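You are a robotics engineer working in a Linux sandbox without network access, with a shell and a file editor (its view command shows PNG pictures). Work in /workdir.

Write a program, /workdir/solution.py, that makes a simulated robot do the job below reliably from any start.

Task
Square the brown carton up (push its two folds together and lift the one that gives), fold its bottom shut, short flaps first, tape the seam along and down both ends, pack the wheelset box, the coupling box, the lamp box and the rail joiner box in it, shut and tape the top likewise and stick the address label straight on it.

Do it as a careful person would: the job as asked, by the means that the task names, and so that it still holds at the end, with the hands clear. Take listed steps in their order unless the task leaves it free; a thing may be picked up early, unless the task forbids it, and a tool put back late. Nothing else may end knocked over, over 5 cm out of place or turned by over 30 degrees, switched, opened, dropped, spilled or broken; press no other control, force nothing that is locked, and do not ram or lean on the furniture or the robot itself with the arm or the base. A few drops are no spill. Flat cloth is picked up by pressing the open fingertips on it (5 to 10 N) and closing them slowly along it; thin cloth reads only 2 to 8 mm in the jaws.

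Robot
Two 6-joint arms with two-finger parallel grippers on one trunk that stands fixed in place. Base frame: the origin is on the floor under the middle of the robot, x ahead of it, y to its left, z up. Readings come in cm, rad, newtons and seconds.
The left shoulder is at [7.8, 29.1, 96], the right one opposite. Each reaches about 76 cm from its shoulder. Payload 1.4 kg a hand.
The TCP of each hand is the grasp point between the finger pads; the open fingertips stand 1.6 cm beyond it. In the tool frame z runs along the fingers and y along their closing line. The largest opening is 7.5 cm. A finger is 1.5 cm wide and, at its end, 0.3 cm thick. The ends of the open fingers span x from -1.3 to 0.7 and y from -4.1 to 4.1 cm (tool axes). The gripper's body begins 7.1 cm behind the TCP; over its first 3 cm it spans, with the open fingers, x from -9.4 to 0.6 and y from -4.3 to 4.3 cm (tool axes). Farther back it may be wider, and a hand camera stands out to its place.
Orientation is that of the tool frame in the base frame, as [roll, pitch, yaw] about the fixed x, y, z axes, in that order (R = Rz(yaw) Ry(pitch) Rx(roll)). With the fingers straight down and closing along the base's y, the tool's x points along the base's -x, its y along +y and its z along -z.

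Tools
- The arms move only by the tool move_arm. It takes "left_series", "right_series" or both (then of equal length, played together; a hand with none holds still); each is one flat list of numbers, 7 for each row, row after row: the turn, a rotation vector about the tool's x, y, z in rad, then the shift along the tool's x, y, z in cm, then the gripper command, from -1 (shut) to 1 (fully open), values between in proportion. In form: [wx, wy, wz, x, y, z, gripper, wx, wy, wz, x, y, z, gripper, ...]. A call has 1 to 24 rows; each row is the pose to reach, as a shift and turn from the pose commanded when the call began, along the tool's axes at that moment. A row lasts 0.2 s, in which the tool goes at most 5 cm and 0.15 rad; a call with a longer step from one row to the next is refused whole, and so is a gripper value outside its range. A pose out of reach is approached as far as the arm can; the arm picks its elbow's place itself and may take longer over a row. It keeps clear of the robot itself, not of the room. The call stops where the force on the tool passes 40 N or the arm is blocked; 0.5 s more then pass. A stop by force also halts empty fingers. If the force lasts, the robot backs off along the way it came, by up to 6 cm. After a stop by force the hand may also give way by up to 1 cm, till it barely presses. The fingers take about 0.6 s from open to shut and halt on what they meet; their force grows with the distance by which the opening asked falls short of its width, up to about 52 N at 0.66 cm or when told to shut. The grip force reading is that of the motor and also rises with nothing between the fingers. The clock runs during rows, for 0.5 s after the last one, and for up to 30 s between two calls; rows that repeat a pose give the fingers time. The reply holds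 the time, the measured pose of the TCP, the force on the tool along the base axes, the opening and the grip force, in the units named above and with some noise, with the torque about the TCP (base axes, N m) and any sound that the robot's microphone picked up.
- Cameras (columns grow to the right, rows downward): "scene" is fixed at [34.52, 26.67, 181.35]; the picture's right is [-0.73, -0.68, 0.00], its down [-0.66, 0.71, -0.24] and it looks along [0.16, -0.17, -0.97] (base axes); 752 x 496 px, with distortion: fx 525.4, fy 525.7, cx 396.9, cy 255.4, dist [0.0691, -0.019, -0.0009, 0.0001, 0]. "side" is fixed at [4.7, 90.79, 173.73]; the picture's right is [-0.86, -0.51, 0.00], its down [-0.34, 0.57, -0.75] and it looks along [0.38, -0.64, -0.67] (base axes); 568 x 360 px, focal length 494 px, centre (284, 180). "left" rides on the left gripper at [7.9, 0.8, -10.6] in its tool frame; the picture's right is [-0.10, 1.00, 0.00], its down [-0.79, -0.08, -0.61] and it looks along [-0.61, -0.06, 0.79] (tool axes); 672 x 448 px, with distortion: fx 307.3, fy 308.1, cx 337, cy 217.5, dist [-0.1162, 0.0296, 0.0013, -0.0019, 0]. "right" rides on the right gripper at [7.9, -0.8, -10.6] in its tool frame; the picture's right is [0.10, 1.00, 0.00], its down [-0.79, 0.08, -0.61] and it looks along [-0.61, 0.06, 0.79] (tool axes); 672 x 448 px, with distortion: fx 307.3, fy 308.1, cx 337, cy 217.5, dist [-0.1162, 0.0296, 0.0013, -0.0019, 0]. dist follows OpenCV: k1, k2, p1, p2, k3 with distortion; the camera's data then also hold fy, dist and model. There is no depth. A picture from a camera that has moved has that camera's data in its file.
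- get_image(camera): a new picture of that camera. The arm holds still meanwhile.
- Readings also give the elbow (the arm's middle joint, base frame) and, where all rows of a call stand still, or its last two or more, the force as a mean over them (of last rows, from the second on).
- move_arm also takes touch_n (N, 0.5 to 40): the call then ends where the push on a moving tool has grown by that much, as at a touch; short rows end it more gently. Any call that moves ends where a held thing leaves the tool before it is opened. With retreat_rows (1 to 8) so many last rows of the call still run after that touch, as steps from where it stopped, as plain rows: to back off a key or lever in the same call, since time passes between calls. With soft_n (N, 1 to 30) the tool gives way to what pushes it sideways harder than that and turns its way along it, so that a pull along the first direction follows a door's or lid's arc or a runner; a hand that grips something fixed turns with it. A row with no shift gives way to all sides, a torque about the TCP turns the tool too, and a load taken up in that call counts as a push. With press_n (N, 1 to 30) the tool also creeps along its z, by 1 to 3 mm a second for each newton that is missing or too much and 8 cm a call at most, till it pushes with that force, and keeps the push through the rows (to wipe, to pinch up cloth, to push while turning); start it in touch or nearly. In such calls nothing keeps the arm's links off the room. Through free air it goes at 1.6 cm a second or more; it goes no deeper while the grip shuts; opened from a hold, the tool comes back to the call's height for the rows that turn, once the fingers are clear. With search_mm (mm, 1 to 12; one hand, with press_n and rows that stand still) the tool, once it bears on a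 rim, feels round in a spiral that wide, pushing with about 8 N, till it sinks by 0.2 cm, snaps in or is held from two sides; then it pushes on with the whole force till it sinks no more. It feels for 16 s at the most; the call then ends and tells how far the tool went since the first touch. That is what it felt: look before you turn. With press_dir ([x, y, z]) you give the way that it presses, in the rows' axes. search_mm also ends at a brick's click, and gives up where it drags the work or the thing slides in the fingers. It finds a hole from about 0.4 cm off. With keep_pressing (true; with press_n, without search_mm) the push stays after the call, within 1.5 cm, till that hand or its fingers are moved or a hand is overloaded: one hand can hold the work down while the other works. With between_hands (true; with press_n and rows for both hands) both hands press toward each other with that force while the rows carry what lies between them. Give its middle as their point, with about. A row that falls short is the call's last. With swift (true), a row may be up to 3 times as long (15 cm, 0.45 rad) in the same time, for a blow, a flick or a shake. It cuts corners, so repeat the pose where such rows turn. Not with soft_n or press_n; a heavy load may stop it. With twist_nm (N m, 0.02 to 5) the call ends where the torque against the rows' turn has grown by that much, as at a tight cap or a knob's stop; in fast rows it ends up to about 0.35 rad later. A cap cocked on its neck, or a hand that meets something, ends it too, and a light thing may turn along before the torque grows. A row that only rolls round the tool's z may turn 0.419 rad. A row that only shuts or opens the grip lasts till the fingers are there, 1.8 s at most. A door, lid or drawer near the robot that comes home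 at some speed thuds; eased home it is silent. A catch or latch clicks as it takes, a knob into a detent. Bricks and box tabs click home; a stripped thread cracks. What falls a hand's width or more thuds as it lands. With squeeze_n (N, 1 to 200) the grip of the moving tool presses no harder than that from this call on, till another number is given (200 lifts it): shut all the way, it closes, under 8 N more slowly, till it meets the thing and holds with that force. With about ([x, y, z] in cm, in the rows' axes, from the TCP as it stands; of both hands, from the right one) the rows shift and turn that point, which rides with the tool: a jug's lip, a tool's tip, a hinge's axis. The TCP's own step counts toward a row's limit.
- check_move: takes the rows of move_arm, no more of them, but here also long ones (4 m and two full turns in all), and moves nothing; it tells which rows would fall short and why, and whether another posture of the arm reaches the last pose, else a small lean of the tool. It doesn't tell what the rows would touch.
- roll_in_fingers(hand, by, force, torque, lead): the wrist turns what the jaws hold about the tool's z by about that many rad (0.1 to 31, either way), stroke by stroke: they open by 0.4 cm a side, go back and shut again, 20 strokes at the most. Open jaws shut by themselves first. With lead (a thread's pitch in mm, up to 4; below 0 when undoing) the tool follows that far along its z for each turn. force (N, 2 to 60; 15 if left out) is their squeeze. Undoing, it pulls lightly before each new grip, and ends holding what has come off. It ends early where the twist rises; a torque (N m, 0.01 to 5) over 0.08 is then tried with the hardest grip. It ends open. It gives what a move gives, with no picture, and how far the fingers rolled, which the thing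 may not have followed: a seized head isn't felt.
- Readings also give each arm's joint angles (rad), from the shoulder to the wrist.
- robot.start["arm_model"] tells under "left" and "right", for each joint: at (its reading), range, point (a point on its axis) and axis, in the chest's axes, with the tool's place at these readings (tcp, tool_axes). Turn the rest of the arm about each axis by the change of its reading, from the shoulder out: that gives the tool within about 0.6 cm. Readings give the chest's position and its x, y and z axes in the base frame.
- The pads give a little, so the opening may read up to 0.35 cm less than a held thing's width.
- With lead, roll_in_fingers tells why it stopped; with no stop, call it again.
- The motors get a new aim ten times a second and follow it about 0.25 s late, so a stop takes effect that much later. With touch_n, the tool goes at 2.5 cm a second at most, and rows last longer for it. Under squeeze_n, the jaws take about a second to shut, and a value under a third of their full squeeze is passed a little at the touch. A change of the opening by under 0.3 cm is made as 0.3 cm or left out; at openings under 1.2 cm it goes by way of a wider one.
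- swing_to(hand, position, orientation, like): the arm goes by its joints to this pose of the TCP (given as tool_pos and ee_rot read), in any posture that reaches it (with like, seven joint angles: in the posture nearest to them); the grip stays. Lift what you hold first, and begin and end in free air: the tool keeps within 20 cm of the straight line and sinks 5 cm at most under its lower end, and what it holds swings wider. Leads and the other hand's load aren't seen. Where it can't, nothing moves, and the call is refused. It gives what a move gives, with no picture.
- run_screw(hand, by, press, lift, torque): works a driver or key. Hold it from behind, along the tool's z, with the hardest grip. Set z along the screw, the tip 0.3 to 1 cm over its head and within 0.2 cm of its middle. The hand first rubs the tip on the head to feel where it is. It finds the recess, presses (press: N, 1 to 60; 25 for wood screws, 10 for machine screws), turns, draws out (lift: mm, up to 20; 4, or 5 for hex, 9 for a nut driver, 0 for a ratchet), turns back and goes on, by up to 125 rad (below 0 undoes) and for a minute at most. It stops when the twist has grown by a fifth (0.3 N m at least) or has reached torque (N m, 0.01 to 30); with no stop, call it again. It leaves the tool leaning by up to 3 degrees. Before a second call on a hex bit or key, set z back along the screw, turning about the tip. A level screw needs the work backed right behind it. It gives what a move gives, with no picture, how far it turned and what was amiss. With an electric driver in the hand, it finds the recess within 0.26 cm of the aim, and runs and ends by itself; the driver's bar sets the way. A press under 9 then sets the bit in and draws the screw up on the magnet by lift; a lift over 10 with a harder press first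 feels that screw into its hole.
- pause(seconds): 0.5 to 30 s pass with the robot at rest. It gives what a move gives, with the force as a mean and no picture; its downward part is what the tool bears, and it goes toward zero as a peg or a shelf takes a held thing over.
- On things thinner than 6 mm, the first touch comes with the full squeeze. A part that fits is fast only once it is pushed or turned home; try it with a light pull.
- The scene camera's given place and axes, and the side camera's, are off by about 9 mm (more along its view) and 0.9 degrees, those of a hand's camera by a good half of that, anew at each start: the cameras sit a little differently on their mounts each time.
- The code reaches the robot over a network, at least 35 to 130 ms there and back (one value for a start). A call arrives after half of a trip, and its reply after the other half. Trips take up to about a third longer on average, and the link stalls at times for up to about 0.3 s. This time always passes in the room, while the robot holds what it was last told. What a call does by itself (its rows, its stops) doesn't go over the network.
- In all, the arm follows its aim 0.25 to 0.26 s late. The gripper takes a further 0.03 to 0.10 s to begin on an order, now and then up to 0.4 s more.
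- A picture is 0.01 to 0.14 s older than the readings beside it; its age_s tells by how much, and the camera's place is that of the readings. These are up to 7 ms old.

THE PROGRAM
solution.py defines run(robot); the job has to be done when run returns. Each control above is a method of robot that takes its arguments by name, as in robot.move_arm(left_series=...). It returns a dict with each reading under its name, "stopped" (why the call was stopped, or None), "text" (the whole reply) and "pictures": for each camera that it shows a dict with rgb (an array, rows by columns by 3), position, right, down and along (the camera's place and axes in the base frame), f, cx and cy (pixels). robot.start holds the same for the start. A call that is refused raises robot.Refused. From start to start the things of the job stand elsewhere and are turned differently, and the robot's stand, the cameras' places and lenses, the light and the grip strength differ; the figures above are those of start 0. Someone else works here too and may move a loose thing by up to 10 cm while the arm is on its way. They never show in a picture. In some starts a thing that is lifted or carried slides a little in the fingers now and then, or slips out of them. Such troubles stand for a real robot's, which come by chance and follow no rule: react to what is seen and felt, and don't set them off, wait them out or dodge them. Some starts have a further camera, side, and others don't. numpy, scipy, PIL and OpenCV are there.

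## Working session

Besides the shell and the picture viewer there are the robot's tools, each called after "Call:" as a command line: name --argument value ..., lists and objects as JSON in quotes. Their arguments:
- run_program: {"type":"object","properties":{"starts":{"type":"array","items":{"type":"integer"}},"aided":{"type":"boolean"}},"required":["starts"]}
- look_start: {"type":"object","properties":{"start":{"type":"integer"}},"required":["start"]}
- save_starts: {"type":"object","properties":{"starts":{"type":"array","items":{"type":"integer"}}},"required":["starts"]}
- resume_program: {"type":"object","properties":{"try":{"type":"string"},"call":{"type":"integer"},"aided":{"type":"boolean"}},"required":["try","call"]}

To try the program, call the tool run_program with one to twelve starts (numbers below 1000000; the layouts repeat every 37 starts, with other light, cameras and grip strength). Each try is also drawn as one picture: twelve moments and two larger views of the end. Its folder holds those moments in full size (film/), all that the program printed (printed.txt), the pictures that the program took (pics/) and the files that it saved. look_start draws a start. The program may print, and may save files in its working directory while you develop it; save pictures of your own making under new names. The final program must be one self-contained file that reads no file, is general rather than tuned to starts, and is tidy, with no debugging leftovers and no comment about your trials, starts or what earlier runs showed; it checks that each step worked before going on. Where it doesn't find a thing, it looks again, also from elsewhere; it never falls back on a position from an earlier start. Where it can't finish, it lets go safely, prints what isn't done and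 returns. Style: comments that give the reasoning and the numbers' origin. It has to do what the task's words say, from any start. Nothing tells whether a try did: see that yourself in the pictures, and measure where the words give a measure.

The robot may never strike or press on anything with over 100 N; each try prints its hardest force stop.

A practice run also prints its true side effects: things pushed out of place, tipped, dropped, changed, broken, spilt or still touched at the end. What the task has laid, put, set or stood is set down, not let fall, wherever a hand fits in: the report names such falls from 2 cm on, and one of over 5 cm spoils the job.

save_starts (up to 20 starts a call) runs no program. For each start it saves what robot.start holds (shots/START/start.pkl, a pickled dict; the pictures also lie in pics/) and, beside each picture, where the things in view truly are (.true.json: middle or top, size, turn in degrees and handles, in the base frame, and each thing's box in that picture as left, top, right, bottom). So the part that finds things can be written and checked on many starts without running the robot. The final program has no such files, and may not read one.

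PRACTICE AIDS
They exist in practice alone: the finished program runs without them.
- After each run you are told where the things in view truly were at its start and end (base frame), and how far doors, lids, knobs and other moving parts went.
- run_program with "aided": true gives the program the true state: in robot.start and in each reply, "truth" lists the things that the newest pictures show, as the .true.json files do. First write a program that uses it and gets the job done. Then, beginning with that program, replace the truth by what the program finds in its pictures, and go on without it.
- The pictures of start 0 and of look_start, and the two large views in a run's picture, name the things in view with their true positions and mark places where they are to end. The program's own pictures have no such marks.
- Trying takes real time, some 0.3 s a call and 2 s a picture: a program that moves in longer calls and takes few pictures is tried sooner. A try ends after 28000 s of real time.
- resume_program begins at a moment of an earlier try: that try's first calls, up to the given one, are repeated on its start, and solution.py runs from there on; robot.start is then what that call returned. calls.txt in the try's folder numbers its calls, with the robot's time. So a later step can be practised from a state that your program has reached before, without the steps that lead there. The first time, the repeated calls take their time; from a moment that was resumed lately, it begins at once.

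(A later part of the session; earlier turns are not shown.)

```bash
cd /workdir; sed -n 1,440p src/e_job.py
```

```text
# ---------------------------------------------------------------------------------------
# The job
# ---------------------------------------------------------------------------------------

# For the things that lie about: shape, least score of a true match, middle and size.
THINGS = {
    "board": (board_shape(), 0.4, (0, 0, -BOARD[2] / 2), BOARD),
    "label": (label_shape(True), 0.7, (1.4, 0, -3.75), (14.2, 12, 7.5)),
    "gun": (gun_shape(), 0.45, (9.3, 1.75, 2.9), (30.7, 12.5, 5.8)),
    "flat carton": (flat_shape(), 0.2, (0, -HALF_X, 0.6), (2 * OPEN, 2 * (HALF_X + HALF_Y), 1.2)),
    **{name: (box_shape(name), 0.42, (0, 0, size[2] / 2), size) for name, (_, size) in BOXES.items()},
}
CARTON_SCORE = 0.2


def sliding_grasp(tilt, gun, up=0):
    return Goal(gun.at(0, 0, 1 + up), aim(gun.yaw, tilt))


def working_grasp(gun, up=0):
    """4 cm ahead of the handle's middle, with the tool's x toward the gun's nose: only so
    can the wrist roll it through the whole stroke."""
    return Goal(gun.at(4, 0, 0.5 + up), aim(gun.yaw, 0, 180))


# The gun in the working grasp.
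ROLLER = vec(19.5, 3.3, -2.4)      # its middle, from the fingertips
ROLLER_RADIUS = 1.25
GUN_WEIGHT = vec(7.5, 0, -1.9), -4.3 * Z
GUN_BALLS = ([(x, 0, -2.4, 2) for x in (-9, -5, -1)]
             + [(9 + 4 * cos(a), -2.45 + 4 * sin(a), z, 1.6) for a in range(0, 360, 45) for z in (-3.8, -1)]
             + [(x, y, z, 1.4) for x, y in ((19.5, 3.3), (17, 1), (15, 2.5)) for z in (-3.9, -0.9)])

# The carton is worked on with its right end turned toward the right arm, which can then
# reach round to the far flap while the left hand brings the gun from the near side.
WORK_YAW = -22

# Where the left and the right fingertips are shown to the scene camera: x, y and azimuth.
SHOWING = (((50, 38, -15), (48, -10, 45)), ((52, 22, -50), (52, 6, 80)), ((44, 20, -30), (42, 4, 60)))


class Job:
    def __init__(self, robot):
        self.robot = robot
        self.rig = Rig(robot)
        self.left, self.right = self.rig.hands
        self.places = {}
        self.carton = None
        self.scene_error = NOTHING, LEVEL

    def steps(self):
        """What is to be done, in order."""
        close = (("fold the short flaps of the {}", self.fold_short_flaps),
                 ("fold the long flaps of the {}", self.fold_long_flaps),
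                 ("tape the {}", self.tape))
        return [("find the things", self.survey),
                ("lay the tape gun ready", self.park_gun),
                ("square the carton up", self.square),
                ("stand the carton bottom up", self.stand_up),
                *[(name.format("bottom"), step) for name, step in close],
                ("turn the carton over", self.turn_over),
                *[("pack the " + name, partial(self.pack, name)) for name in BOXES],
                *[(name.format("top"), step) for name, step in close],
                ("put the tape gun back", self.return_gun),
                ("stick the label on", self.stick_label)]

    # -- Looking ------------------------------------------------------------------------

    def look(self, camera="scene"):
        picture = self.robot.get_image(camera=camera)["pictures"][camera]
        view = View(picture, self.left.covers() + self.right.covers(), 1 if camera == "scene" else 2)
        if camera == "scene":
            self.correct(view)
        return view

    def correct(self, view):
        shift, turned = self.scene_error
        view.eye, view.axes = view.eye + shift, view.axes @ turned.T

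    def rest(self, *hands):
        """Takes the hands out to the sides, in front of the bench and out of the view."""
        goals = {hand: Goal(vec(29, 55 * hand.side, 100), aim(47 * hand.side, 30))
                 for hand in hands or self.rig.hands if not len(hand.cargo)}
        goals = {hand: goal for hand, goal in goals.items() if length(goal.p - hand.p) > 3}
        if goals:
            self.rig.travel(goals)

    def note(self, name, place):
        self.places[name] = place
        self.rig.obstacles[name] = [block(place, *THINGS[name][2:])]

    def note_carton(self, carton):
        self.carton = carton.grounded()
        self.rig.obstacles["carton"] = [self.carton.block()]

    def spot(self, view, name, guesses, reach, swing):
        """Notes the thing's place if the view shows it near one of the guesses."""
        shape, enough = THINGS[name][:2]
        place, score = max((view.find(shape, guess, reach, swing) for guess in guesses),
                           key=lambda fit: fit[1])
        if score > enough:
            self.note(name, place)
        return score > enough

    def search(self, name):
        """Finds a thing that is no longer where it was: from above, else from the hands."""
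        last = self.places[name]
        self.rest()
        if self.spot(self.look(), name, [last], 12, 60):
            return
        hand = self.left if last.p[1] > 5 else self.right
        toward = last.p - TURRET * (1, hand.side, 1)
        for azimuth in bearing(toward) + vec(0, 25, -25):
            self.rig.travel({hand: Goal(last.p + rz(azimuth) @ vec(-9, 0, 22), aim(azimuth, 25))})
            if self.spot(self.look(hand.name), name, [last], 12, 45):
                return
        raise Snag(f"the {name} is not to be found")

    def reach_for(self, name, goals_of, camera):
        """Travels to goals beside a thing, and makes sure that it hasn't been moved since."""
        shape, enough = THINGS[name][:2]
        for _ in range(4):
            self.rig.travel(goals_of(self.places[name]))
            place, score = self.look(camera).find(shape, self.places[name], 2.5, 10)
            # A hand's camera may look 5 degrees past where it is said to.
            if score > 0.8 * enough and not place.differs(self.places[name], 1.2 if camera == "scene" else 2.5, 9):
                return self.places[name]
            self.search(name)
        raise Snag(f"the {name} keeps being elsewhere")

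    def see_carton(self, *unknown, clear=True):
        """Measures the carton's place and the named angles."""
        for _ in range(2):
            if clear:
                self.rest()
            view = self.look()
            for reach, swing in ((3, 10), (13, 40)):
                carton, score = self.carton.fit(view, unknown, reach, swing)
                if score > CARTON_SCORE:
                    return self.note_carton(carton)
        raise Snag("the carton is not to be seen as it should be")

    def approach(self, goals_of):
        """Travels to goals beside the carton, and makes sure that it hasn't been moved."""
        for _ in range(3):
            self.rig.travel(goals_of(self.carton.place))
            carton, score = self.carton.fit(self.look(), (), 2, 5)
            if score > 0.7 * CARTON_SCORE and not carton.place.differs(self.carton.place, 0.8, 3):
                return self.carton.place
            self.see_carton()
        raise Snag("the carton keeps being elsewhere")

    def survey(self):
        # Till the things are found, all that is lower than the feeder counts as taken.
        # Behind the work stands the instruction card.
        self.rig.obstacles = {"bench": [Block(vec(100, 0, BENCH - 20), LEVEL, vec(73, 200, 20))],
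                              "trunk": [Block(vec(0, 0, 66.5), LEVEL, vec(15, 45, 20))],
                              "card": [Block(vec(80, 25, 95), LEVEL, vec(15, 27, 15))],
                              "unseen": [Block(vec(65, 0, BENCH), LEVEL, vec(35, 70, 9))]}
        self.calibrate()
        self.rest()
        view = self.look()
        found = self.spot(view, "board", [Place(vec(57, -18, BENCH + BOARD[2]), 0)], (12, 16), 35)
        if found:
            board = self.places["board"]
            ends = [Place(board.at(11 * end, 0, LABEL_Z - board.p[2]), board.yaw + 90 - 90 * end)
                    for end in (1, -1)]
            found = (self.spot(view, "label", ends, 6, 15)
                     and all(self.spot(view, name, [board], (20, 10), 30) for name in BOXES))
        if not (found and self.spot(view, "flat carton", [Place(vec(48, 20, BENCH), 0)], (10, 18), 35)):
            raise Snag("not everything is in view")
        guess = Place(vec(42, 42, BENCH), 0)
        if not self.spot(view, "gun", [guess], (10, 18), 35):
            self.places["gun"] = guess
            self.search("gun")
        del self.rig.obstacles["unseen"]
        self.gun_home = self.places["gun"]
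        corners = np.array([board.at(x * BOARD[0] / 2, y * BOARD[1] / 2, 0) for x in (-1, 1) for y in (-1, 1)])
        # There is bench at least as near as the board and the gun's butt, which lie on it.
        self.front = min(corners[:, 0].min(), self.gun_home.at(-6.5, 0, 0)[0])
        self.board_edge = corners[:, 1].max()

    def calibrate(self):
        """The scene camera is a centimetre and a degree off. Show it the fingertips, flat
        side up, over the middle of the work, and correct it so that it agrees with them."""
        self.scene_error = NOTHING, LEVEL
        tips, rays = [], []
        for poses in SHOWING:
            self.rig.travel({hand: Goal(vec(x, y, 93), aim(azimuth, 68, 90 * hand.side), gap=0)
                             for hand, (x, y, azimuth) in zip(self.rig.hands, poses)})
            view = self.look()
            view.covers = []
            for hand in self.rig.hands:
                place, score = view.find(fingertip_shape(hand, view), Place(hand.tip, 0), 5, 0)
                if score > 0.8:
                    tips.append(hand.tip)
                    rays.append((place.p - view.eye) / length(place.p - view.eye))
        if len(tips) < 2:
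            raise Snag("the scene camera doesn't show the fingertips")
        # Least squares for a shift and a turn, each in units of its usual size: 0.3 cm for
        # a fingertip, 0.7 cm and half a degree an axis for the camera.
        terms, misses = [np.eye(6)], [np.zeros(6)]
        for tip, ray in zip(tips, rays):
            across = np.eye(3) - np.outer(ray, ray)
            swung = np.cross(np.eye(3), ray).T * length(tip - view.eye)
            terms.append(np.hstack([across * 0.7, swung * np.radians(0.5)]) / 0.3)
            misses.append(across @ (tip - view.eye) / 0.3)
        error = np.linalg.lstsq(np.vstack(terms), np.hstack(misses), rcond=None)[0]
        self.scene_error = error[:3] * 0.7, turn(error[3:] * np.radians(0.5))

    # -- The tape gun ---------------------------------------------------------------------

    def grasp_gun(self, grasp):
        """Shuts the left hand on the handle; grasp gives its goal for a place of the gun."""
        rig, hand = self.rig, self.left
        gun = self.reach_for("gun", lambda gun: {hand: grasp(gun, 6)._replace(gap=WIDE)}, "left")
        rig.go(hand, grasp(gun))
        rig.grip(hand, 0, squeeze_n=200)
        if not 1.5 < hand.width < 3:   # the handle is 2.2 cm thick
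            self.let_gun_go()
            raise Snag("the fingers missed the gun's handle")
        return gun

    def let_gun_go(self):
        self.rig.grip(self.left, WIDE)
        self.rig.shift(self.left, 6 * Z, step=2.5)

    def slide_gun(self, target):
        """Slides the gun over the bench. It turns about its handle with its nose far from
        the robot, so it goes outward before it turns to the left, and turns back first."""
        def way(gun):
            return gun, Place(target.p, gun.yaw) if target.yaw > gun.yaw else Place(gun.p, target.yaw), target

        tilt = self.rig.choose(self.left, (0, 8, 16, 24), lambda tilt: [
            sliding_grasp(tilt, place, up) for place in way(self.places["gun"]) for up in (0, 6)],
            without=("gun", "flat carton"))
        gun = self.grasp_gun(partial(sliding_grasp, tilt))
        self.rig.go(self.left, *[sliding_grasp(tilt, place) for place in way(gun)[1:]], step=2)
        self.let_gun_go()
        self.note("gun", target)

    def park_gun(self):
        """Lays the gun out of the carton's way, nose to the left, where the wrist can
        take it from both sides."""
        first = max(50, self.places["flat carton"].p[1] + 22, self.flat_spot().p[1] + 22)
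        spots = [Place(vec(self.front + x, first + y, BENCH), yaw)
                 for y in (0, -2, -4) for x in (9, 7.5, 6) for yaw in (98, 103, 108)]

        def grasps(gun):
            return [grasp(gun, up) for grasp in (partial(sliding_grasp, 0), working_grasp) for up in (0, 6)]

        self.gun_park = self.rig.choose(self.left, spots, grasps, without=("gun", "flat carton"))
        self.slide_gun(self.gun_park)

    def return_gun(self):
        self.slide_gun(self.gun_home)

    def take_gun(self):
        hand = self.left
        self.grasp_gun(working_grasp)
        del self.rig.obstacles["gun"]
        hand.weight, hand.cargo = GUN_WEIGHT, GUN_BALLS
        self.rig.shift(hand, NOTHING, 6 * Z)

    def lay_gun_down(self):
        hand, gun = self.left, self.gun_park
        hand.work_with(NOTHING)
        self.rig.travel({hand: working_grasp(gun, 5)})
        self.rig.go(hand, working_grasp(gun, 0.5), step=0.8)
        hand.weight, hand.cargo = (NOTHING, NOTHING), ()
        self.rig.go(hand, working_grasp(gun))
        self.let_gun_go()
        self.note("gun", gun)

    # -- Squaring -------------------------------------------------------------------------

    def flat_spot(self):
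        """Where both hands get at the folds: the right one needs 4 cm beside the board."""
        return Place(vec(48.5, max(20, self.board_edge + 29), BENCH), -6)

    def drag_flat(self, target):
        """Slides the flat carton with a fingertip on each of its upper walls."""
        def tip(style, place, height, force=0):
            x, y, azimuth, tilt = style
            R = aim(azimuth, tilt)
            return Goal(place.at(x, y, height) - 0.6 * R[:, 0], R, -force * Z, 0)

        styles = {hand: self.rig.choose(
            hand, [(x, y, azimuth, tilt) for tilt in (15, 30, 45) for x in (0, -4)],
            lambda style: [tip(style, place, height) for place in (self.places["flat carton"], target)
                           for height in (1, 5)], without=("flat carton",))
            for hand, y, azimuth in ((self.left, 5, -10), (self.right, -19, 40))}

        def tips(place, height, force=0):
            return {hand: tip(style, place, height, force) for hand, style in styles.items()}

        flat = self.reach_for("flat carton", partial(tips, height=5), "scene")
        stations = tips(flat, 1.3), tips(flat, 0.9, 6), tips(target, 0.9, 6), tips(target, 1.3), tips(target, 5)
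        self.rig.move({hand: [goals[hand] for goals in stations] for hand in styles}, step=1)
        self.note("flat carton", target)
        self.search("flat carton")

    def square(self):
        if self.carton is None:
            self.open_flat()
        self.lean_over()
        self.see_carton("shear")
        if abs(self.carton.shear) > 12:
            raise Snag("the carton doesn't stay square")

    def open_flat(self):
        """The right fingertip has to bear on its fold at the height of the crease, about a
        centimetre above where it bears on the bench; only then do the two layers part.
        Lower, the carton is lifted shut; higher, the fingertip slips over it."""
        height = 0.95
        for _ in range(8):
            if self.places["flat carton"].differs(self.flat_spot(), 2.5, 9):
                self.drag_flat(self.flat_spot())
            change = self.raise_wall(height)
            if not change:
                return
            height += change
            self.search("flat carton")
        raise Snag("the flat carton doesn't open")

    def raise_wall(self, height):
        """Pushes the folds together and lifts the right one till its wall is upright; the
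        left fingertip stands on the bench as a stop. If the carton stays flat, it gives how
        much higher the next try should be."""
        rig, left, right = self.rig, self.left, self.right
        stop_pose = rz(15) @ ry(-12) @ aim(-90, 24, 90)
        low_pose = rz(-12) @ ry(-14) @ rx(30) @ aim(0, 0)
        wall = 2 * HALF_X

        def beside(flat, up=2.2):
            return {left: Goal(flat.at(0.3, HALF_Y + 1.5, up), flat.R @ stop_pose, gap=0),
                    right: Goal(flat.at(0.3, -HALF_Y - wall - 1.5, up), flat.R @ low_pose, gap=0)}

        def squeeze(*stations):
            """Lifts and pushes; gives how far apart the folds then are."""
            rig.move({left: [Goal(stop, left.goal.R, -0.6 * force * along - 6 * Z) for _, force in stations],
                      right: [Goal(start + up * Z, flat.R @ low_pose, force * along) for up, force in stations]},
                     step=0.5)
            return length(right.tip - left.tip)

        def arc(angle, high_pose):
            # The creases push back with 8 N at first and 4 N at last. Only a harder push,
            # aimed toward the other fold, keeps the lower wall on the bench.
            push = rx(-0.7 * angle) @ Y * np.interp(angle, (35, 70), (12, 7))
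            return Goal(start - 0.5 * Z + (along * (1 - cos(angle)) + Z * sin(angle)) * wall,
                        flat.R @ blend(low_pose, high_pose, (angle - 20) / 60), flat.R @ push)

        def let_go(change):
            rig.move({hand: [Goal(hand.tip - hand.goal.R[:, 2], hand.goal.R), goal]
                      for hand, goal in beside(flat, 4).items()})
            return change

        flat = self.reach_for("flat carton", beside, "scene")
        along = flat.R @ Y
        rig.move({hand: [goal._replace(push=-4 * Z)] for hand, goal in beside(flat, 0.2).items()}, step=0.5)
        rig.go(left, Goal(left.tip, left.goal.R, -6 * Z))
        rig.settle(right, Goal(right.tip + height * Z, right.goal.R), within=0.07)
        rig.shift(right, 3.6 * along, step=0.5)
        stop, start = left.tip, right.tip
        flat_length = squeeze((1, 4), (2.5, 4))
        # The creases give at 10 to 16 N.
        if flat_length < 2 * HALF_Y + wall - 1.5 or squeeze((2.5, 10), (2.5, 19)) < flat_length - 2.5:
            return let_go(-0.2)
        squeeze((2.5, 12))
        high_pose = rig.choose(right, [rz(5) @ ry(-a) @ rx(b) @ aim(0, 0) for a, b in ((32, 32), (38, 37), (44, 42))],
                               lambda pose: [arc(a, pose) for a in (50, 90)], without=("flat carton",))
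        rig.go(right, arc(20, high_pose), arc(35, high_pose), step=1)
        # With the wall raised by 35 degrees, the folds are 1.6 cm closer than when flat;
        # the harder push adds 0.5 cm to that in the readings.
        closer = flat_length - length(right.tip - left.tip)
        if not 1.1 < closer < 3.5:
            rig.go(right, arc(15, high_pose), Goal(start, flat.R @ low_pose, along * 2), step=1)
            return let_go(0.16 if closer < 2 else -0.12)
        # The stop has to make way for the left wall. Friction on the bench takes over.
        bear = flat.R @ vec(0, 2, -11)
        rig.go(right, *[arc(a, high_pose) for a in range(45, 80, 10)], arc(82, high_pose)._replace(push=bear), step=1.2)
        rig.go(left, Goal(stop + 0.5 * Z + along, left.goal.R), Goal(stop + 3 * Z + 4 * along, left.goal.R))
        rig.go(right, arc(90, high_pose)._replace(push=bear), step=1.2)
        del rig.obstacles["flat carton"]
        self.note_carton(Carton(Place(start + along * (wall + HALF_Y + 0.3) - flat.R @ X * 0.3, flat.yaw), True, False))
        return 0

    def lean_over(self):
        """The creases spring back by about 50 degrees. So the carton is leant 45 degrees
        past square by a fingertip on its upper wall, and kept so while they creep."""
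        rig, left, right = self.rig, self.left, self.right
        place, begin = self.carton.place, int(90 + self.carton.shear)
        pose = place.R @ ry(-25) @ aim(-90, 20, 90)
        # The creases of the lower wall lie one card up, and the fingertip two more above that.
        pivot = vec(*place.at(0, -2 - HALF_X * sin(self.carton.shear), 0)[:2], BENCH + 2 * CARD)

        def on_top(angle, radius):
            return Goal(pivot + place.R @ vec(0, -cos(angle), sin(angle)) * radius, pose, gap=0)

        top = on_top(begin, 2 * HALF_X)
        rig.travel({left: top._replace(p=top.p + 3 * Z)})
        pivot += Z * -rig.feel({left: top._replace(p=top.p + 0.3 * Z, push=-5 * Z)}) + 0.3 * Z
        if length(right.tip - place.p) < 20:
            rig.shift(right, 1.5 * Z - place.R @ Y * 3)
        rig.go(left, *[on_top(a, 13.9) for a in range(begin, 125, 10)], on_top(130, 14.1), on_top(136, 14.1), step=1.2)
        rig.pause(10)
        rig.go(left, *[on_top(a, 14.3) for a in (130, 120, 110, 100, 88)], on_top(88, 18), step=1.2)
        self.note_carton(self.carton._replace(shear=0))

    # -- Turning --------------------------------------------------------------------------

    def tumble(self, grip, radius, after):
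        """A quarter turn, near side up. The carton is pinched between two fingertips on its
        end walls, at grip (x and z), off its centre of mass toward the side that is to come
        up. Lifted by radius, it swings round under its own weight; it is set down as after.
        """
        after = after.grounded()
        end = Place(after.place.at(grip[1], 0, -grip[0]), after.place.yaw)
        # Swinging, the far side reaches out by the radius, which must stay short of the card.
        high = Place(vec(min(end.p[0] - 2, 61 - radius), end.p[1], BENCH + radius + 0.6), end.yaw)

        def path(place):
            start = Place(place.at(grip[0], 0, grip[1]), place.yaw)
            return [start, Place(start.p + (high.p - start.p) * (0.4, 0.15, 0.5), start.yaw), high,
                    Place(end.p + end.R @ vec(-1.5, 0, 1.2), end.yaw), Place(end.p + 0.1 * Z, end.yaw)]

        # 4 N hold the carton's 1 N with room to spare, and still let it swing.
        self.carry(path, 4)
        self.note_carton(after)

    def bring(self, spot):
        """Slides the standing carton to a spot, unless it is about there."""
        target = self.carton._replace(place=spot).grounded()
        if self.carton.place.differs(target.place, 3, 8):
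            self.carry(lambda place: [place, target.place], 6)
            self.note_carton(target)
            self.see_carton()
```

```bash
cd /workdir; sed -n 440,880p src/e_job.py
```

```text
    def carry(self, path, force):
        """Pinches the end walls and takes the line between the fingertips along a path,
        which is a function of the carton's place."""
        rig = self.rig

        def touch(hand, style, axis, half, force=0):
            azimuth, tilt = style
            R = aim(axis.yaw / 2 - hand.side * azimuth, tilt, 90 * hand.side)
            # The corner on the camera's side is the one that touches.
            return Goal(axis.at(0, hand.side * half, 0) - 0.7 * R[:, 0], R, axis.R @ Y * -hand.side * force, 0)

        styles = {hand: rig.choose(hand, [(first - less, tilt) for tilt in (70, 62, 54) for less in (0, 8, 16)],
                                   lambda style: [touch(hand, style, axis, half) for axis in path(self.carton.place)
                                                  for half in (END, END + 3)], without=("carton",))
                  for hand, first in ((self.left, 65), (self.right, 72))}

        def pinch(axis, half, force=0):
            return {hand: touch(hand, style, axis, half, force) for hand, style in styles.items()}

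        def follow(stations):
            rig.move({hand: [goals[hand] for goals in stations] for hand in styles}, step=1)

        axes = path(self.approach(lambda place: pinch(path(place)[0], END + 3)))
        half = END - rig.feel(pinch(axes[0], END, force), before=0.9, beyond=1.3, stride=0.3)
        follow([pinch(axis, half, force) for axis in axes[1:3]])
        if axes[3:]:
            rig.pause(2)   # for the swing to die down
            follow([pinch(axis, half, force) for axis in axes[3:]])
        follow([pinch(axes[-1], half + away) for away in (1, 3.5)])

    def work_spot(self, least_y=14, from_board=16.5):
        return Place(vec(np.clip(self.front + 10, 45, 48), max(least_y, self.board_edge + from_board), 0), WORK_YAW)

    def packing_spot(self):
        """Farther left, to leave room for handing the boxes over."""
        return self.work_spot(25, 28)

    def stand_up(self):
        """The open tube would shear in a pinch, so each hand grips a short flap. The wrists
        pitch through only half the turn; then they take a new grip, one after the other."""
        rig = self.rig
        spot = self.work_spot()._replace(yaw=0)

        def on_flap(hand, start, grip, turned, up=0.7, out=0, gap=None):
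            """A grip is how far across the flap it is, and the tilt it would have at no turn."""
            across, tilt = grip
            share = min(turned / 45, 1)
            middle = start.p + (spot.p - start.p) * share
            middle[2] = BENCH + OPEN * sin(turned) + (MID_X + CARD / 2) * cos(turned) + up
            R = rz(start.yaw * (1 - share)) @ ry(turned)
            return Goal(middle + R @ vec(2.6 - OPEN - out, hand.side * MID_Y, across), R @ aim(0, tilt), gap=gap)

        def easiest(hand, across, tilts, turns):
            return rig.choose(hand, [(across, tilt) for tilt in tilts], lambda grip: [
                on_flap(hand, self.carton.place, grip, turned, out=out) for turned in turns for out in (0, 2)],
                without=("carton",))

        # Low on the flap at first, for the fingers' slanted backs to clear the upper flap.
        first = {hand: easiest(hand, -4.5, range(72, 54, -4), (0, 45)) for hand in rig.hands}
        second = {hand: easiest(hand, 1, range(108, 140, 5), (45, 90)) for hand in rig.hands}
        start = self.approach(lambda place: {
            hand: on_flap(hand, place, (-2.5, 48), 0, out=4.8, gap=4.5) for hand in rig.hands})

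        def together(grips, *stations, **options):
            rig.move({hand: [on_flap(hand, start, grip, *station) for station in stations]
                      for hand, grip in grips.items()}, **options)

        together(first, (0, 0, 2.4), (0, 0))
        for hand in rig.hands:
            self.grip_card(hand)
        together(first, *[(turned,) for turned in (0, 15, 30, 45)], step=1.2)
        for hand, grip in second.items():
            rig.grip(hand, 2)
            together({hand: grip}, (45,))
            self.grip_card(hand)
        together(second, (60,), (75,), (90,), (90, 0.2), step=1.2)
        self.note_carton(self.carton._replace(place=spot, lying=False))
        together(second, (90, 0.2, 0, 3), (90, 0.2, 0, 3))
        rig.move({hand: [Goal(hand.goal.p - 6 * hand.goal.R[:, 2], hand.goal.R)] for hand in rig.hands})
        self.see_carton("shear")

    def grip_card(self, hand):
        self.rig.grip(hand, 0, squeeze_n=200)
        if hand.width < 0.12:
            raise Snag("the fingers missed the flap")

    def turn_over(self):
        """Two more quarter turns. The open flaps draw the centre of mass 1.1 cm their way."""
        spot = self.packing_spot()
        if not self.carton.foot_shut:
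            self.tumble((-4, -1.1), np.hypot(OPEN - 1.1, MID_X + 4), Carton(spot, True, True))
            self.see_carton()
        self.tumble((-3.4, 0), np.hypot(SHUT + 3.4, MID_X), Carton(spot, False, True))
        self.see_carton()

    # -- Folding --------------------------------------------------------------------------

    def fold_short_flaps(self):
        """Both at once, so that the pushes cancel. They spring back by two fifths of their
        deepest fold, so they are pushed as far into the carton as they go."""
        self.bring(self.work_spot()._replace(yaw=np.clip(self.carton.place.yaw, WORK_YAW, 0)))
        rig = self.rig
        fingers = hand_points(0)
        fingers = fingers[fingers[:, 2] > -8] + 0.3 * X

        def on_flap(hand, style, place, angle, force=0, off=0):
            azimuth, roll, x = style
            R = aim(-hand.side * azimuth, np.interp(angle, (60, 134), (60, 28)), hand.side * roll)
            inward = -hand.side * Y
            outward, normal = inward * sin(angle) + Z * cos(angle), Z * sin(angle) - inward * cos(angle)
            radius = np.interp(angle, (40, 60), (5, 5.6))
            points = fingers @ R.T
            stands_off = -(points @ normal)[points @ outward + radius < FLAP].min()
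            tip = (vec(x, hand.side * MID_Y, SHORT_HINGE) + outward * radius
                   + normal * (stands_off + CARD / 2 + off) + 0.3 * R[:, 0])
            return Goal(place.at(*tip), place.R @ R, place.R @ -normal * force, 0)

        begin = {self.left: self.carton.left, self.right: self.carton.right}
        styles = {hand: rig.choose(hand, [(70, 35, 0), (60, 45, 0), (45, 40, -0.5), (30, 30, -1)],
                                   lambda style: [on_flap(hand, style, self.carton.place, a, off=off)
                                                  for a, off in ((0, 3), (70, 3), (90, 0), (134, 0))],
                                   without=("carton",))
                  for hand in rig.hands}
        place = self.approach(lambda place: {hand: on_flap(hand, styles[hand], place, begin[hand], off=3)
                                             for hand in rig.hands})

        def fold(stations, step):
            rig.move({hand: [on_flap(hand, styles[hand], place, max(a, begin[hand]), *more) for a, *more in stations]
                      for hand in rig.hands}, step=step)

        # A crease takes about 30 N cm once it yields.
        fold([(0,), (10, 2), (20, 4)] + [(a, 5.5) for a in (30, 40, *range(54, 135, 10))], 0.7)
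        rig.pause(2)
        fold([(120, 4), (105, 2), (90, 1), (75,), (70, 0, 2), (40, 0, 4)], 1.5)
        self.note_carton(self.carton._replace(left=80, right=80, shear=0))
        self.see_carton("shear", "left", "right")
        if min(self.carton.left, self.carton.right) < 62:
            raise Snag("a short flap stands up again")

    def fold_long_flaps(self):
        """Creases the long flaps, the far one first, so that they lean well in."""
        self.bring(self.work_spot())
        for name, side in (("far", 1), ("near", -1)):
            if getattr(self.carton, name) < 33:
                self.roll_flap(name, side)
                self.see_carton("near", "far")
        if min(self.carton.near, self.carton.far) < 33:
            raise Snag("a long flap stands up again")

    def roll_flap(self, name, side):
        """Takes a long flap by its right corner and rolls it in about its crease. A push
        would slide the light carton; a twist doesn't. The short flaps' edges would jam the
        first long flap, so the left hand keeps them down till that flap lies over them."""
        rig, left, right = self.rig, self.left, self.right
        begin = getattr(self.carton, name)

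        def corner(place, tilt, angle, out=0, down=0, gap=None):
            R = ry(-side * angle)
            tip = vec(side * MID_X, 0, LONG_HINGE - down) + R @ vec(0, -7.6 - out, 4.6)
            return Goal(place.at(*tip), place.R @ R @ aim(90, tilt), gap=gap)

        def over_gap(place, z, gap):
            return Goal(place.at(-2.2 - 0.2 * max(z - 6.5, 0), 0, z), place.R @ aim(0, 24), gap=gap)

        tilt = rig.choose(right, (78, 70, 62), lambda tilt: [
            corner(self.carton.place, tilt, a, out, gap=4.5) for a, out in ((0, 6), (45, 6), (80, 0))],
            without=("carton",))
        first = side > 0

        def ready(place):
            goals = {right: corner(place, tilt, begin, out=6, gap=4.5)}
            return {left: over_gap(place, OPEN + 2, 3), **goals} if first else goals

        place = self.approach(ready)
        if first:
            # The open fingers span the gap between the short flaps with half a centimetre to
            # spare. Spreading them in the gap first centres the carton under them.
            rig.go(left, over_gap(place, 6.5, 3), over_gap(place, 3.9, 3))
            rig.go(left, over_gap(place, 3.9, 5), over_gap(place, 3.9, 6), over_gap(place, 3.9, 6))
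            rig.go(left, over_gap(place, 3.9, 5), over_gap(place, 6.8, 5), over_gap(place, 6.8, WIDE))
            rig.go(left, over_gap(place, 3.7, WIDE), step=0.6)
        rig.go(right, corner(place, tilt, begin))
        try:
            self.grip_card(right)
            # Bearing down a little keeps the twist from lifting the carton.
            rig.go(right, *[corner(place, tilt, a, down=1) for a in (begin, begin + 10, begin + 20)], step=0.7)
            if length(rotvec(right.R.T @ right.goal.R)) > np.radians(10):
                raise Snag("the flap is jammed")
            rig.go(right, *[corner(place, tilt, a, down=1.2) for a in np.linspace(begin + 20, 70, 6)], step=0.8)
            if first:
                rig.go(left, over_gap(place, 6.5, WIDE), over_gap(place, OPEN + 2, WIDE))
            rig.go(right, corner(place, tilt, 80, down=1), step=0.8)
            rig.go(right, *[corner(place, tilt, a, down=down) for a, down in ((65, 0.7), (55, 0.3), (44, 0))], step=1.2)
            self.note_carton(self.carton._replace(**{name: 44}))
        finally:
            rig.grip(right, 2.5)
            rig.shift(right, place.R @ Y * -6)

    # -- Taping ---------------------------------------------------------------------------

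    def tape(self):
        """One hand holds the gun, so the other can't both keep the two flaps down and stay
        out of its way. It keeps them down from the right while their left half is taped;
        then it only has to steady the carton for the whole strip."""
        self.bring(self.work_spot())
        self.take_gun()
        if min(self.carton.near, self.carton.far) < 80:
            self.tack()
        self.lay_strip()
        self.lay_gun_down()
        self.see_carton("near", "far")

    def roller(self, y, z, lean, push=(0, 0)):
        """The roller at y and z in the seam's plane. Lean is how far the gun's handle is
        ahead of it; the push is along y and z."""
        place = self.carton.place
        return Goal(place.at(0, y, z), place.R @ rx(-lean) @ aim(0, 90), place.R @ vec(0, *push))

    def stroke(self, *stations, step=0.5):
        """Rolls through the stations; gives how often tape was heard coming off the roll."""
        before = self.rig.heard["rip"]
        self.rig.go(self.left, *[self.roller(*station) for station in stations], step=step)
        return self.rig.heard["rip"] - before

    def tack(self):
        rig, left, right = self.rig, self.left, self.right
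        top = SHUT + ROLLER_RADIUS

        def astride(place, tilt, angle, force=0, up=0):
            # Each finger's lower corner stays on its flap 5.6 cm from the crease.
            R = place.R @ aim(90, tilt)
            x = MID_X - 5.6 * sin(angle) + CARD / 2 * cos(angle)
            z = LONG_HINGE + 5.6 * cos(angle) + CARD / 2 * sin(angle) + up
            return Goal(place.at(0, -5, z) - 0.7 * R[:, 0], R, -force * Z, min(2 * x, WIDE))

        tilt = rig.choose(right, (56, 64), lambda tilt: [
            astride(self.carton.place, tilt, a, up=up) for a, up in ((40, 4), (90, 0))], without=("carton",))
        place = self.approach(lambda place: {right: astride(place, tilt, 40, up=4)})
        rig.go(right, *[astride(place, tilt, a, force) for a, force in (
            (40, 0), (50, 3), (60, 7), (70, 10), (80, 12), (90, 14))], step=0.6)
        self.note_carton(self.carton._replace(near=90, far=90, left=90, right=90))
        left.work_with(ROLLER)
        rig.travel({left: self.roller(3, top + 3.5, 38)})
        top -= rig.feel({left: self.roller(2.5, top, 38, (0, -8))}, before=1.2, stride=0.5)
        rips = self.stroke((9.6, top, 38, (1, -8))) + self.down_left_end(top)
        rig.shift(right, NOTHING, 4 * Z - place.R @ Y * 3, step=1)
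        if rips < 3:
            raise Snag("the tape didn't take")

    def down_left_end(self, top):
        """Lifts off at the left edge (rolling over it, the roller would drop), starts again
        right under it, rolls 4 cm down and leans the blade onto the wall to cut."""
        wall, high = END + ROLLER_RADIUS, top - 1.9
        self.stroke((10.4, top + 0.5, 45), (wall + 1.5, top + 0.4, 55), (wall + 1.8, high, 58), step=0.8)
        wall += self.rig.feel({self.left: self.roller(wall, high, 58, (-6, 0))}, before=0.8) * -1
        rips = self.stroke((wall, high - 4.2, 58, (-6, -1)))
        cuts = self.rig.heard["snap"]
        for lean in (33, 22):
            if self.rig.heard["snap"] == cuts:
                self.stroke((wall + 0.2, high - 4.2, lean, (-4, 0)))
        self.stroke((wall + 4, high - 3, 30), (wall + 8, top + 4, 20), step=2)
        if self.rig.heard["snap"] == cuts:
            raise Snag("the tape wasn't cut")
        return rips

    def lay_strip(self):
        rig, left, right = self.rig, self.left, self.right
        top, wall = SHUT + ROLLER_RADIUS, -END - ROLLER_RADIUS

        def steady(place, azimuth, up=0, force=0):
            return Goal(place.at(5, -6, SHUT + 0.65 + up), place.R @ aim(azimuth, 75, -10), -force * Z, 0)

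        azimuth = rig.choose(right, (117, 112, 107), lambda azimuth: [
            steady(self.carton.place, azimuth, up) for up in (0, 3)], without=("carton",))
        self.see_carton(clear=False)
        place = self.approach(lambda place: {right: steady(place, azimuth, 3)})
        rig.feel({right: steady(place, azimuth, force=13)})
        left.work_with(ROLLER)
        rig.travel({left: self.roller(wall - 2.5, top + 3, 0)})
        self.stroke((wall - 2.5, 0, 0), step=1.5)
        wall += rig.feel({left: self.roller(wall, 0, 0, (6, 0))}, before=1.2, beyond=2.5, stride=0.6)
        right_end = self.stroke((wall, 4.2, 0, (6, 0)))
        # Still pushing, the roller climbs over the edge and springs onto the top.
        self.stroke((wall + 0.7, 5, 0, (4, 0)), (wall + 0.7, 5.8, 0, (4, 0)), (wall + 2.3, top + 0.2, 0, (2, 0)))
        seam = self.stroke((wall + 3.1, top, 3, (1, -4)), (wall + 4.1, top, 8, (1, -8)), (-4, top, 15, (1, -8)),
                           (2, top, 25, (1, -8)))
        top = place.local(left.p)[2]
        seam += self.stroke((6, top, 30, (1, -8)), (9.6, top, 38, (1, -8)))
        left_end = self.down_left_end(top)
        rig.shift(right, NOTHING, 4 * Z, step=1)
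        self.tape_heard = right_end, seam, left_end
        # The roll is heard about every 1.5 cm of tape that sticks.
        if min(right_end, left_end) < 1 or seam < 8:
            raise Snag("the tape didn't take everywhere")

    # -- Packing --------------------------------------------------------------------------

    def pack(self, name):
        """Only the right arm reaches the board, and only the left one down into the carton:
        the box is handed over by way of the bench. The boxes go side by side on the floor,
        since a pile would be in the short flaps' way."""
        end, row = ((1, 1), (1, -1), (-1, -1), (-1, 1))[list(BOXES).index(name)]
        self.bring(self.packing_spot())
        self.hand_over(name, end)
        self.put_in(name, end, row)

    def from_above(self, name, place, end, lean, up=0, row=0):
        """The left hand on a box that lies along the x of place. Only leaning, with its
        camera raised toward the carton's end, does the hand fit between the flaps."""
        long, wide, high = BOXES[name][1]
        return Goal(place.at(end * min(1.4, long / 2 - 1.6), 0, high - 0.8) + up * Z,
                    place.R @ rx(-row) @ ry(-end * lean) @ aim(0, 0, 90 + 90 * end), gap=wide + 2.6)

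    def grasp_box(self, hand, name, goal):
        wide = BOXES[name][1][1]
        self.rig.go(hand, goal, step=1.2)
        self.rig.grip(hand, 0, squeeze_n=18)
        if abs(hand.width - wide) > 0.6:
            self.rig.grip(hand, goal.gap)
            self.rig.shift(hand, 6 * Z)
            raise Snag(f"the fingers missed the {name}")
        box = self.places[name]
        del self.rig.obstacles[name]
        hand.cargo = [(*(box.at(x, 0, 1.6) - goal.p) @ goal.R, 2) for x in (-2, 0, 2)]

    def set_box_down(self, hand, name, goal, play):
        self.rig.feel({hand: goal._replace(push=-2 * Z, gap=0)}, before=0.8, stride=0.4)
        hand.cargo = ()
        self.rig.grip(hand, BOXES[name][1][1] + play)

    def hand_over(self, name, end):
        rig, left, right = self.rig, self.left, self.right
        long, wide, high = BOXES[name][1]

        def from_behind(place, style, up=0):
            tilt, skew, x = style
            return Goal(place.at(x, 0, high - 1.3) + up * Z, aim(place.yaw + skew, tilt), gap=WIDE if skew else wide + 2.8)

        def style_for(place):
            styles = [(tilt, skew, x) for skew in (0, 15, -15, 28) for x in (0, 1.3 - long / 2)
                      for tilt in (20, 28, 35, 42, 48)]
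            return rig.choose(right, styles, lambda style: [from_behind(place, style, up) for up in (0, 4.5)],
                              without=(name, "board"))

        box = self.reach_for(name, lambda place: {right: from_behind(place, style_for(place), 4.5)}, "right")
        style = style_for(box)
        self.grasp_box(right, name, from_behind(box, style))
        rig.shift(right, 4.5 * Z)
        style = style[0], 0, style[2]   # the fingers have turned it their way
        spots = [(Place(vec(self.front + x, max(self.board_edge + 5.5, y), BENCH), yaw), lean)
                 for lean in (25, 18, 10, 0) for y in (3, 0, -3) for x in (5, 7) for yaw in (40, 25, 55, 70)]
        spot, self.lean = rig.choose(left, spots, lambda s: [
            self.from_above(name, s[0], end, s[1], up) for up in (0, 4.5)])
        rig.travel({right: from_behind(spot, style, 3.5)._replace(gap=0)})
        self.set_box_down(right, name, from_behind(spot, style), 2)
        rig.shift(right, 4.5 * Z)
        self.note(name, spot)
        self.rest(right)
        if not self.spot(self.look(), name, [spot], 3, 15):
            self.search(name)

    def put_in(self, name, end, row):
        rig, hand = self.rig, self.left
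        box = self.reach_for(name, lambda place: {hand: self.from_above(name, place, end, self.lean, 4.5)}, "left")
        self.grasp_box(hand, name, self.from_above(name, box, end, self.lean))
        rig.shift(hand, 4.5 * Z)
        offset = min(1.4, BOXES[name][1][0] / 2 - 1.6)

        def way_in(place):
            # High up the wrist has to lean forward; the tips go out to their row once
            # the hand's body is between the walls.
            return [self.from_above(name, Place(place.at(x, end * (6.2 - offset), 2 * CARD - SHUT), place.yaw + 90),
                                    end, 25, up, side)._replace(gap=None)
                    for x, up, side in ((2, 18, 12), (1.5, 12, 7), (row, 7, 3 * row), (2.8 * row, 3.5, 7 * row),
                                        (2.8 * row, 0, 7 * row))]

        *way, floor = way_in(self.approach(lambda place: {hand: way_in(place)[0]}))
        rig.go(hand, *way[1:], step=1.2)
        self.set_box_down(hand, name, floor, 1.2)
        rig.go(hand, *way[::-1], step=2)
        self.see_carton()

    # -- The label ------------------------------------------------------------------------

    def stick_label(self):
        """The right hand draws the label off its feeder and holds it over the near flap. It
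        would stay on that hand's finger, so the left one presses it on before it is let go."""
        rig, left, right = self.rig, self.left, self.right
        held = 1.6 - LABEL[0] / 2   # the fingertips reach 1.6 cm over its end

        def at_end(label, tilt, back=0, up=0, gap=None):
            return Goal(label.at(held - back, 0, up), aim(label.yaw, tilt, -90), gap=gap)

        tilt = rig.choose(right, (78, 72, 66, 60), lambda tilt: [
            at_end(self.places["label"], tilt, back, gap=3) for back in (0, 4)], without=("label",))
        label = self.reach_for("label", lambda label: {right: at_end(label, tilt, 4, gap=3)}, "scene")
        rig.go(right, at_end(label, tilt), step=1)
        rig.grip(right, 0, squeeze_n=200)
        rig.go(right, at_end(label, tilt, 3.5, 0.5), at_end(label, tilt, 4, 7), step=0.8)
        right.cargo = [(x, -z * 0.3, z, 1) for x in (-3.5, 3.5) for z in (0, 5, 9.5)]

        def target(place):
            return Place(place.at(-2.9, 0, SHUT), place.yaw + 90)

        goal = target(self.approach(lambda place: {right: at_end(target(place), 76, up=5)}))
        rig.go(right, at_end(goal, 76, up=1), step=0.8)
        pose = self.carton.place.R @ aim(-20, 25)

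        def dab(along, across, force=0, up=0):
            return Goal(goal.at(along, across, up + 0.3), pose, -force * Z, 0)

        rig.travel({left: dab(4, 0, up=3)})
        rig.feel({left: dab(4, 0, 8)})
        bare = self.left.goal.p[2] - dab(0, 0).p[2]
        rig.grip(right, 1)
        right.cargo = ()
        rig.go(right, at_end(goal, 76, 4, 0.9), at_end(goal, 76, 9, 4), step=0.6)
        rig.shift(left, NOTHING, 2 * Z)
        self.rest(right)
        for along in (4.4, 2.2, 0, -2.2, -4.4):
            rig.go(left, *[dab(along, across, force, bare + up) for across in (0, -2.5, 2.5)
                           for force, up in ((0, 1.5), (0, 0), (8, 0), (0, 0), (0, 1.5))], step=1)
        rig.shift(left, 4 * Z)
        self.rest()


def run(robot):
    job = Job(robot)
    for name, step in job.steps():
        step()
```

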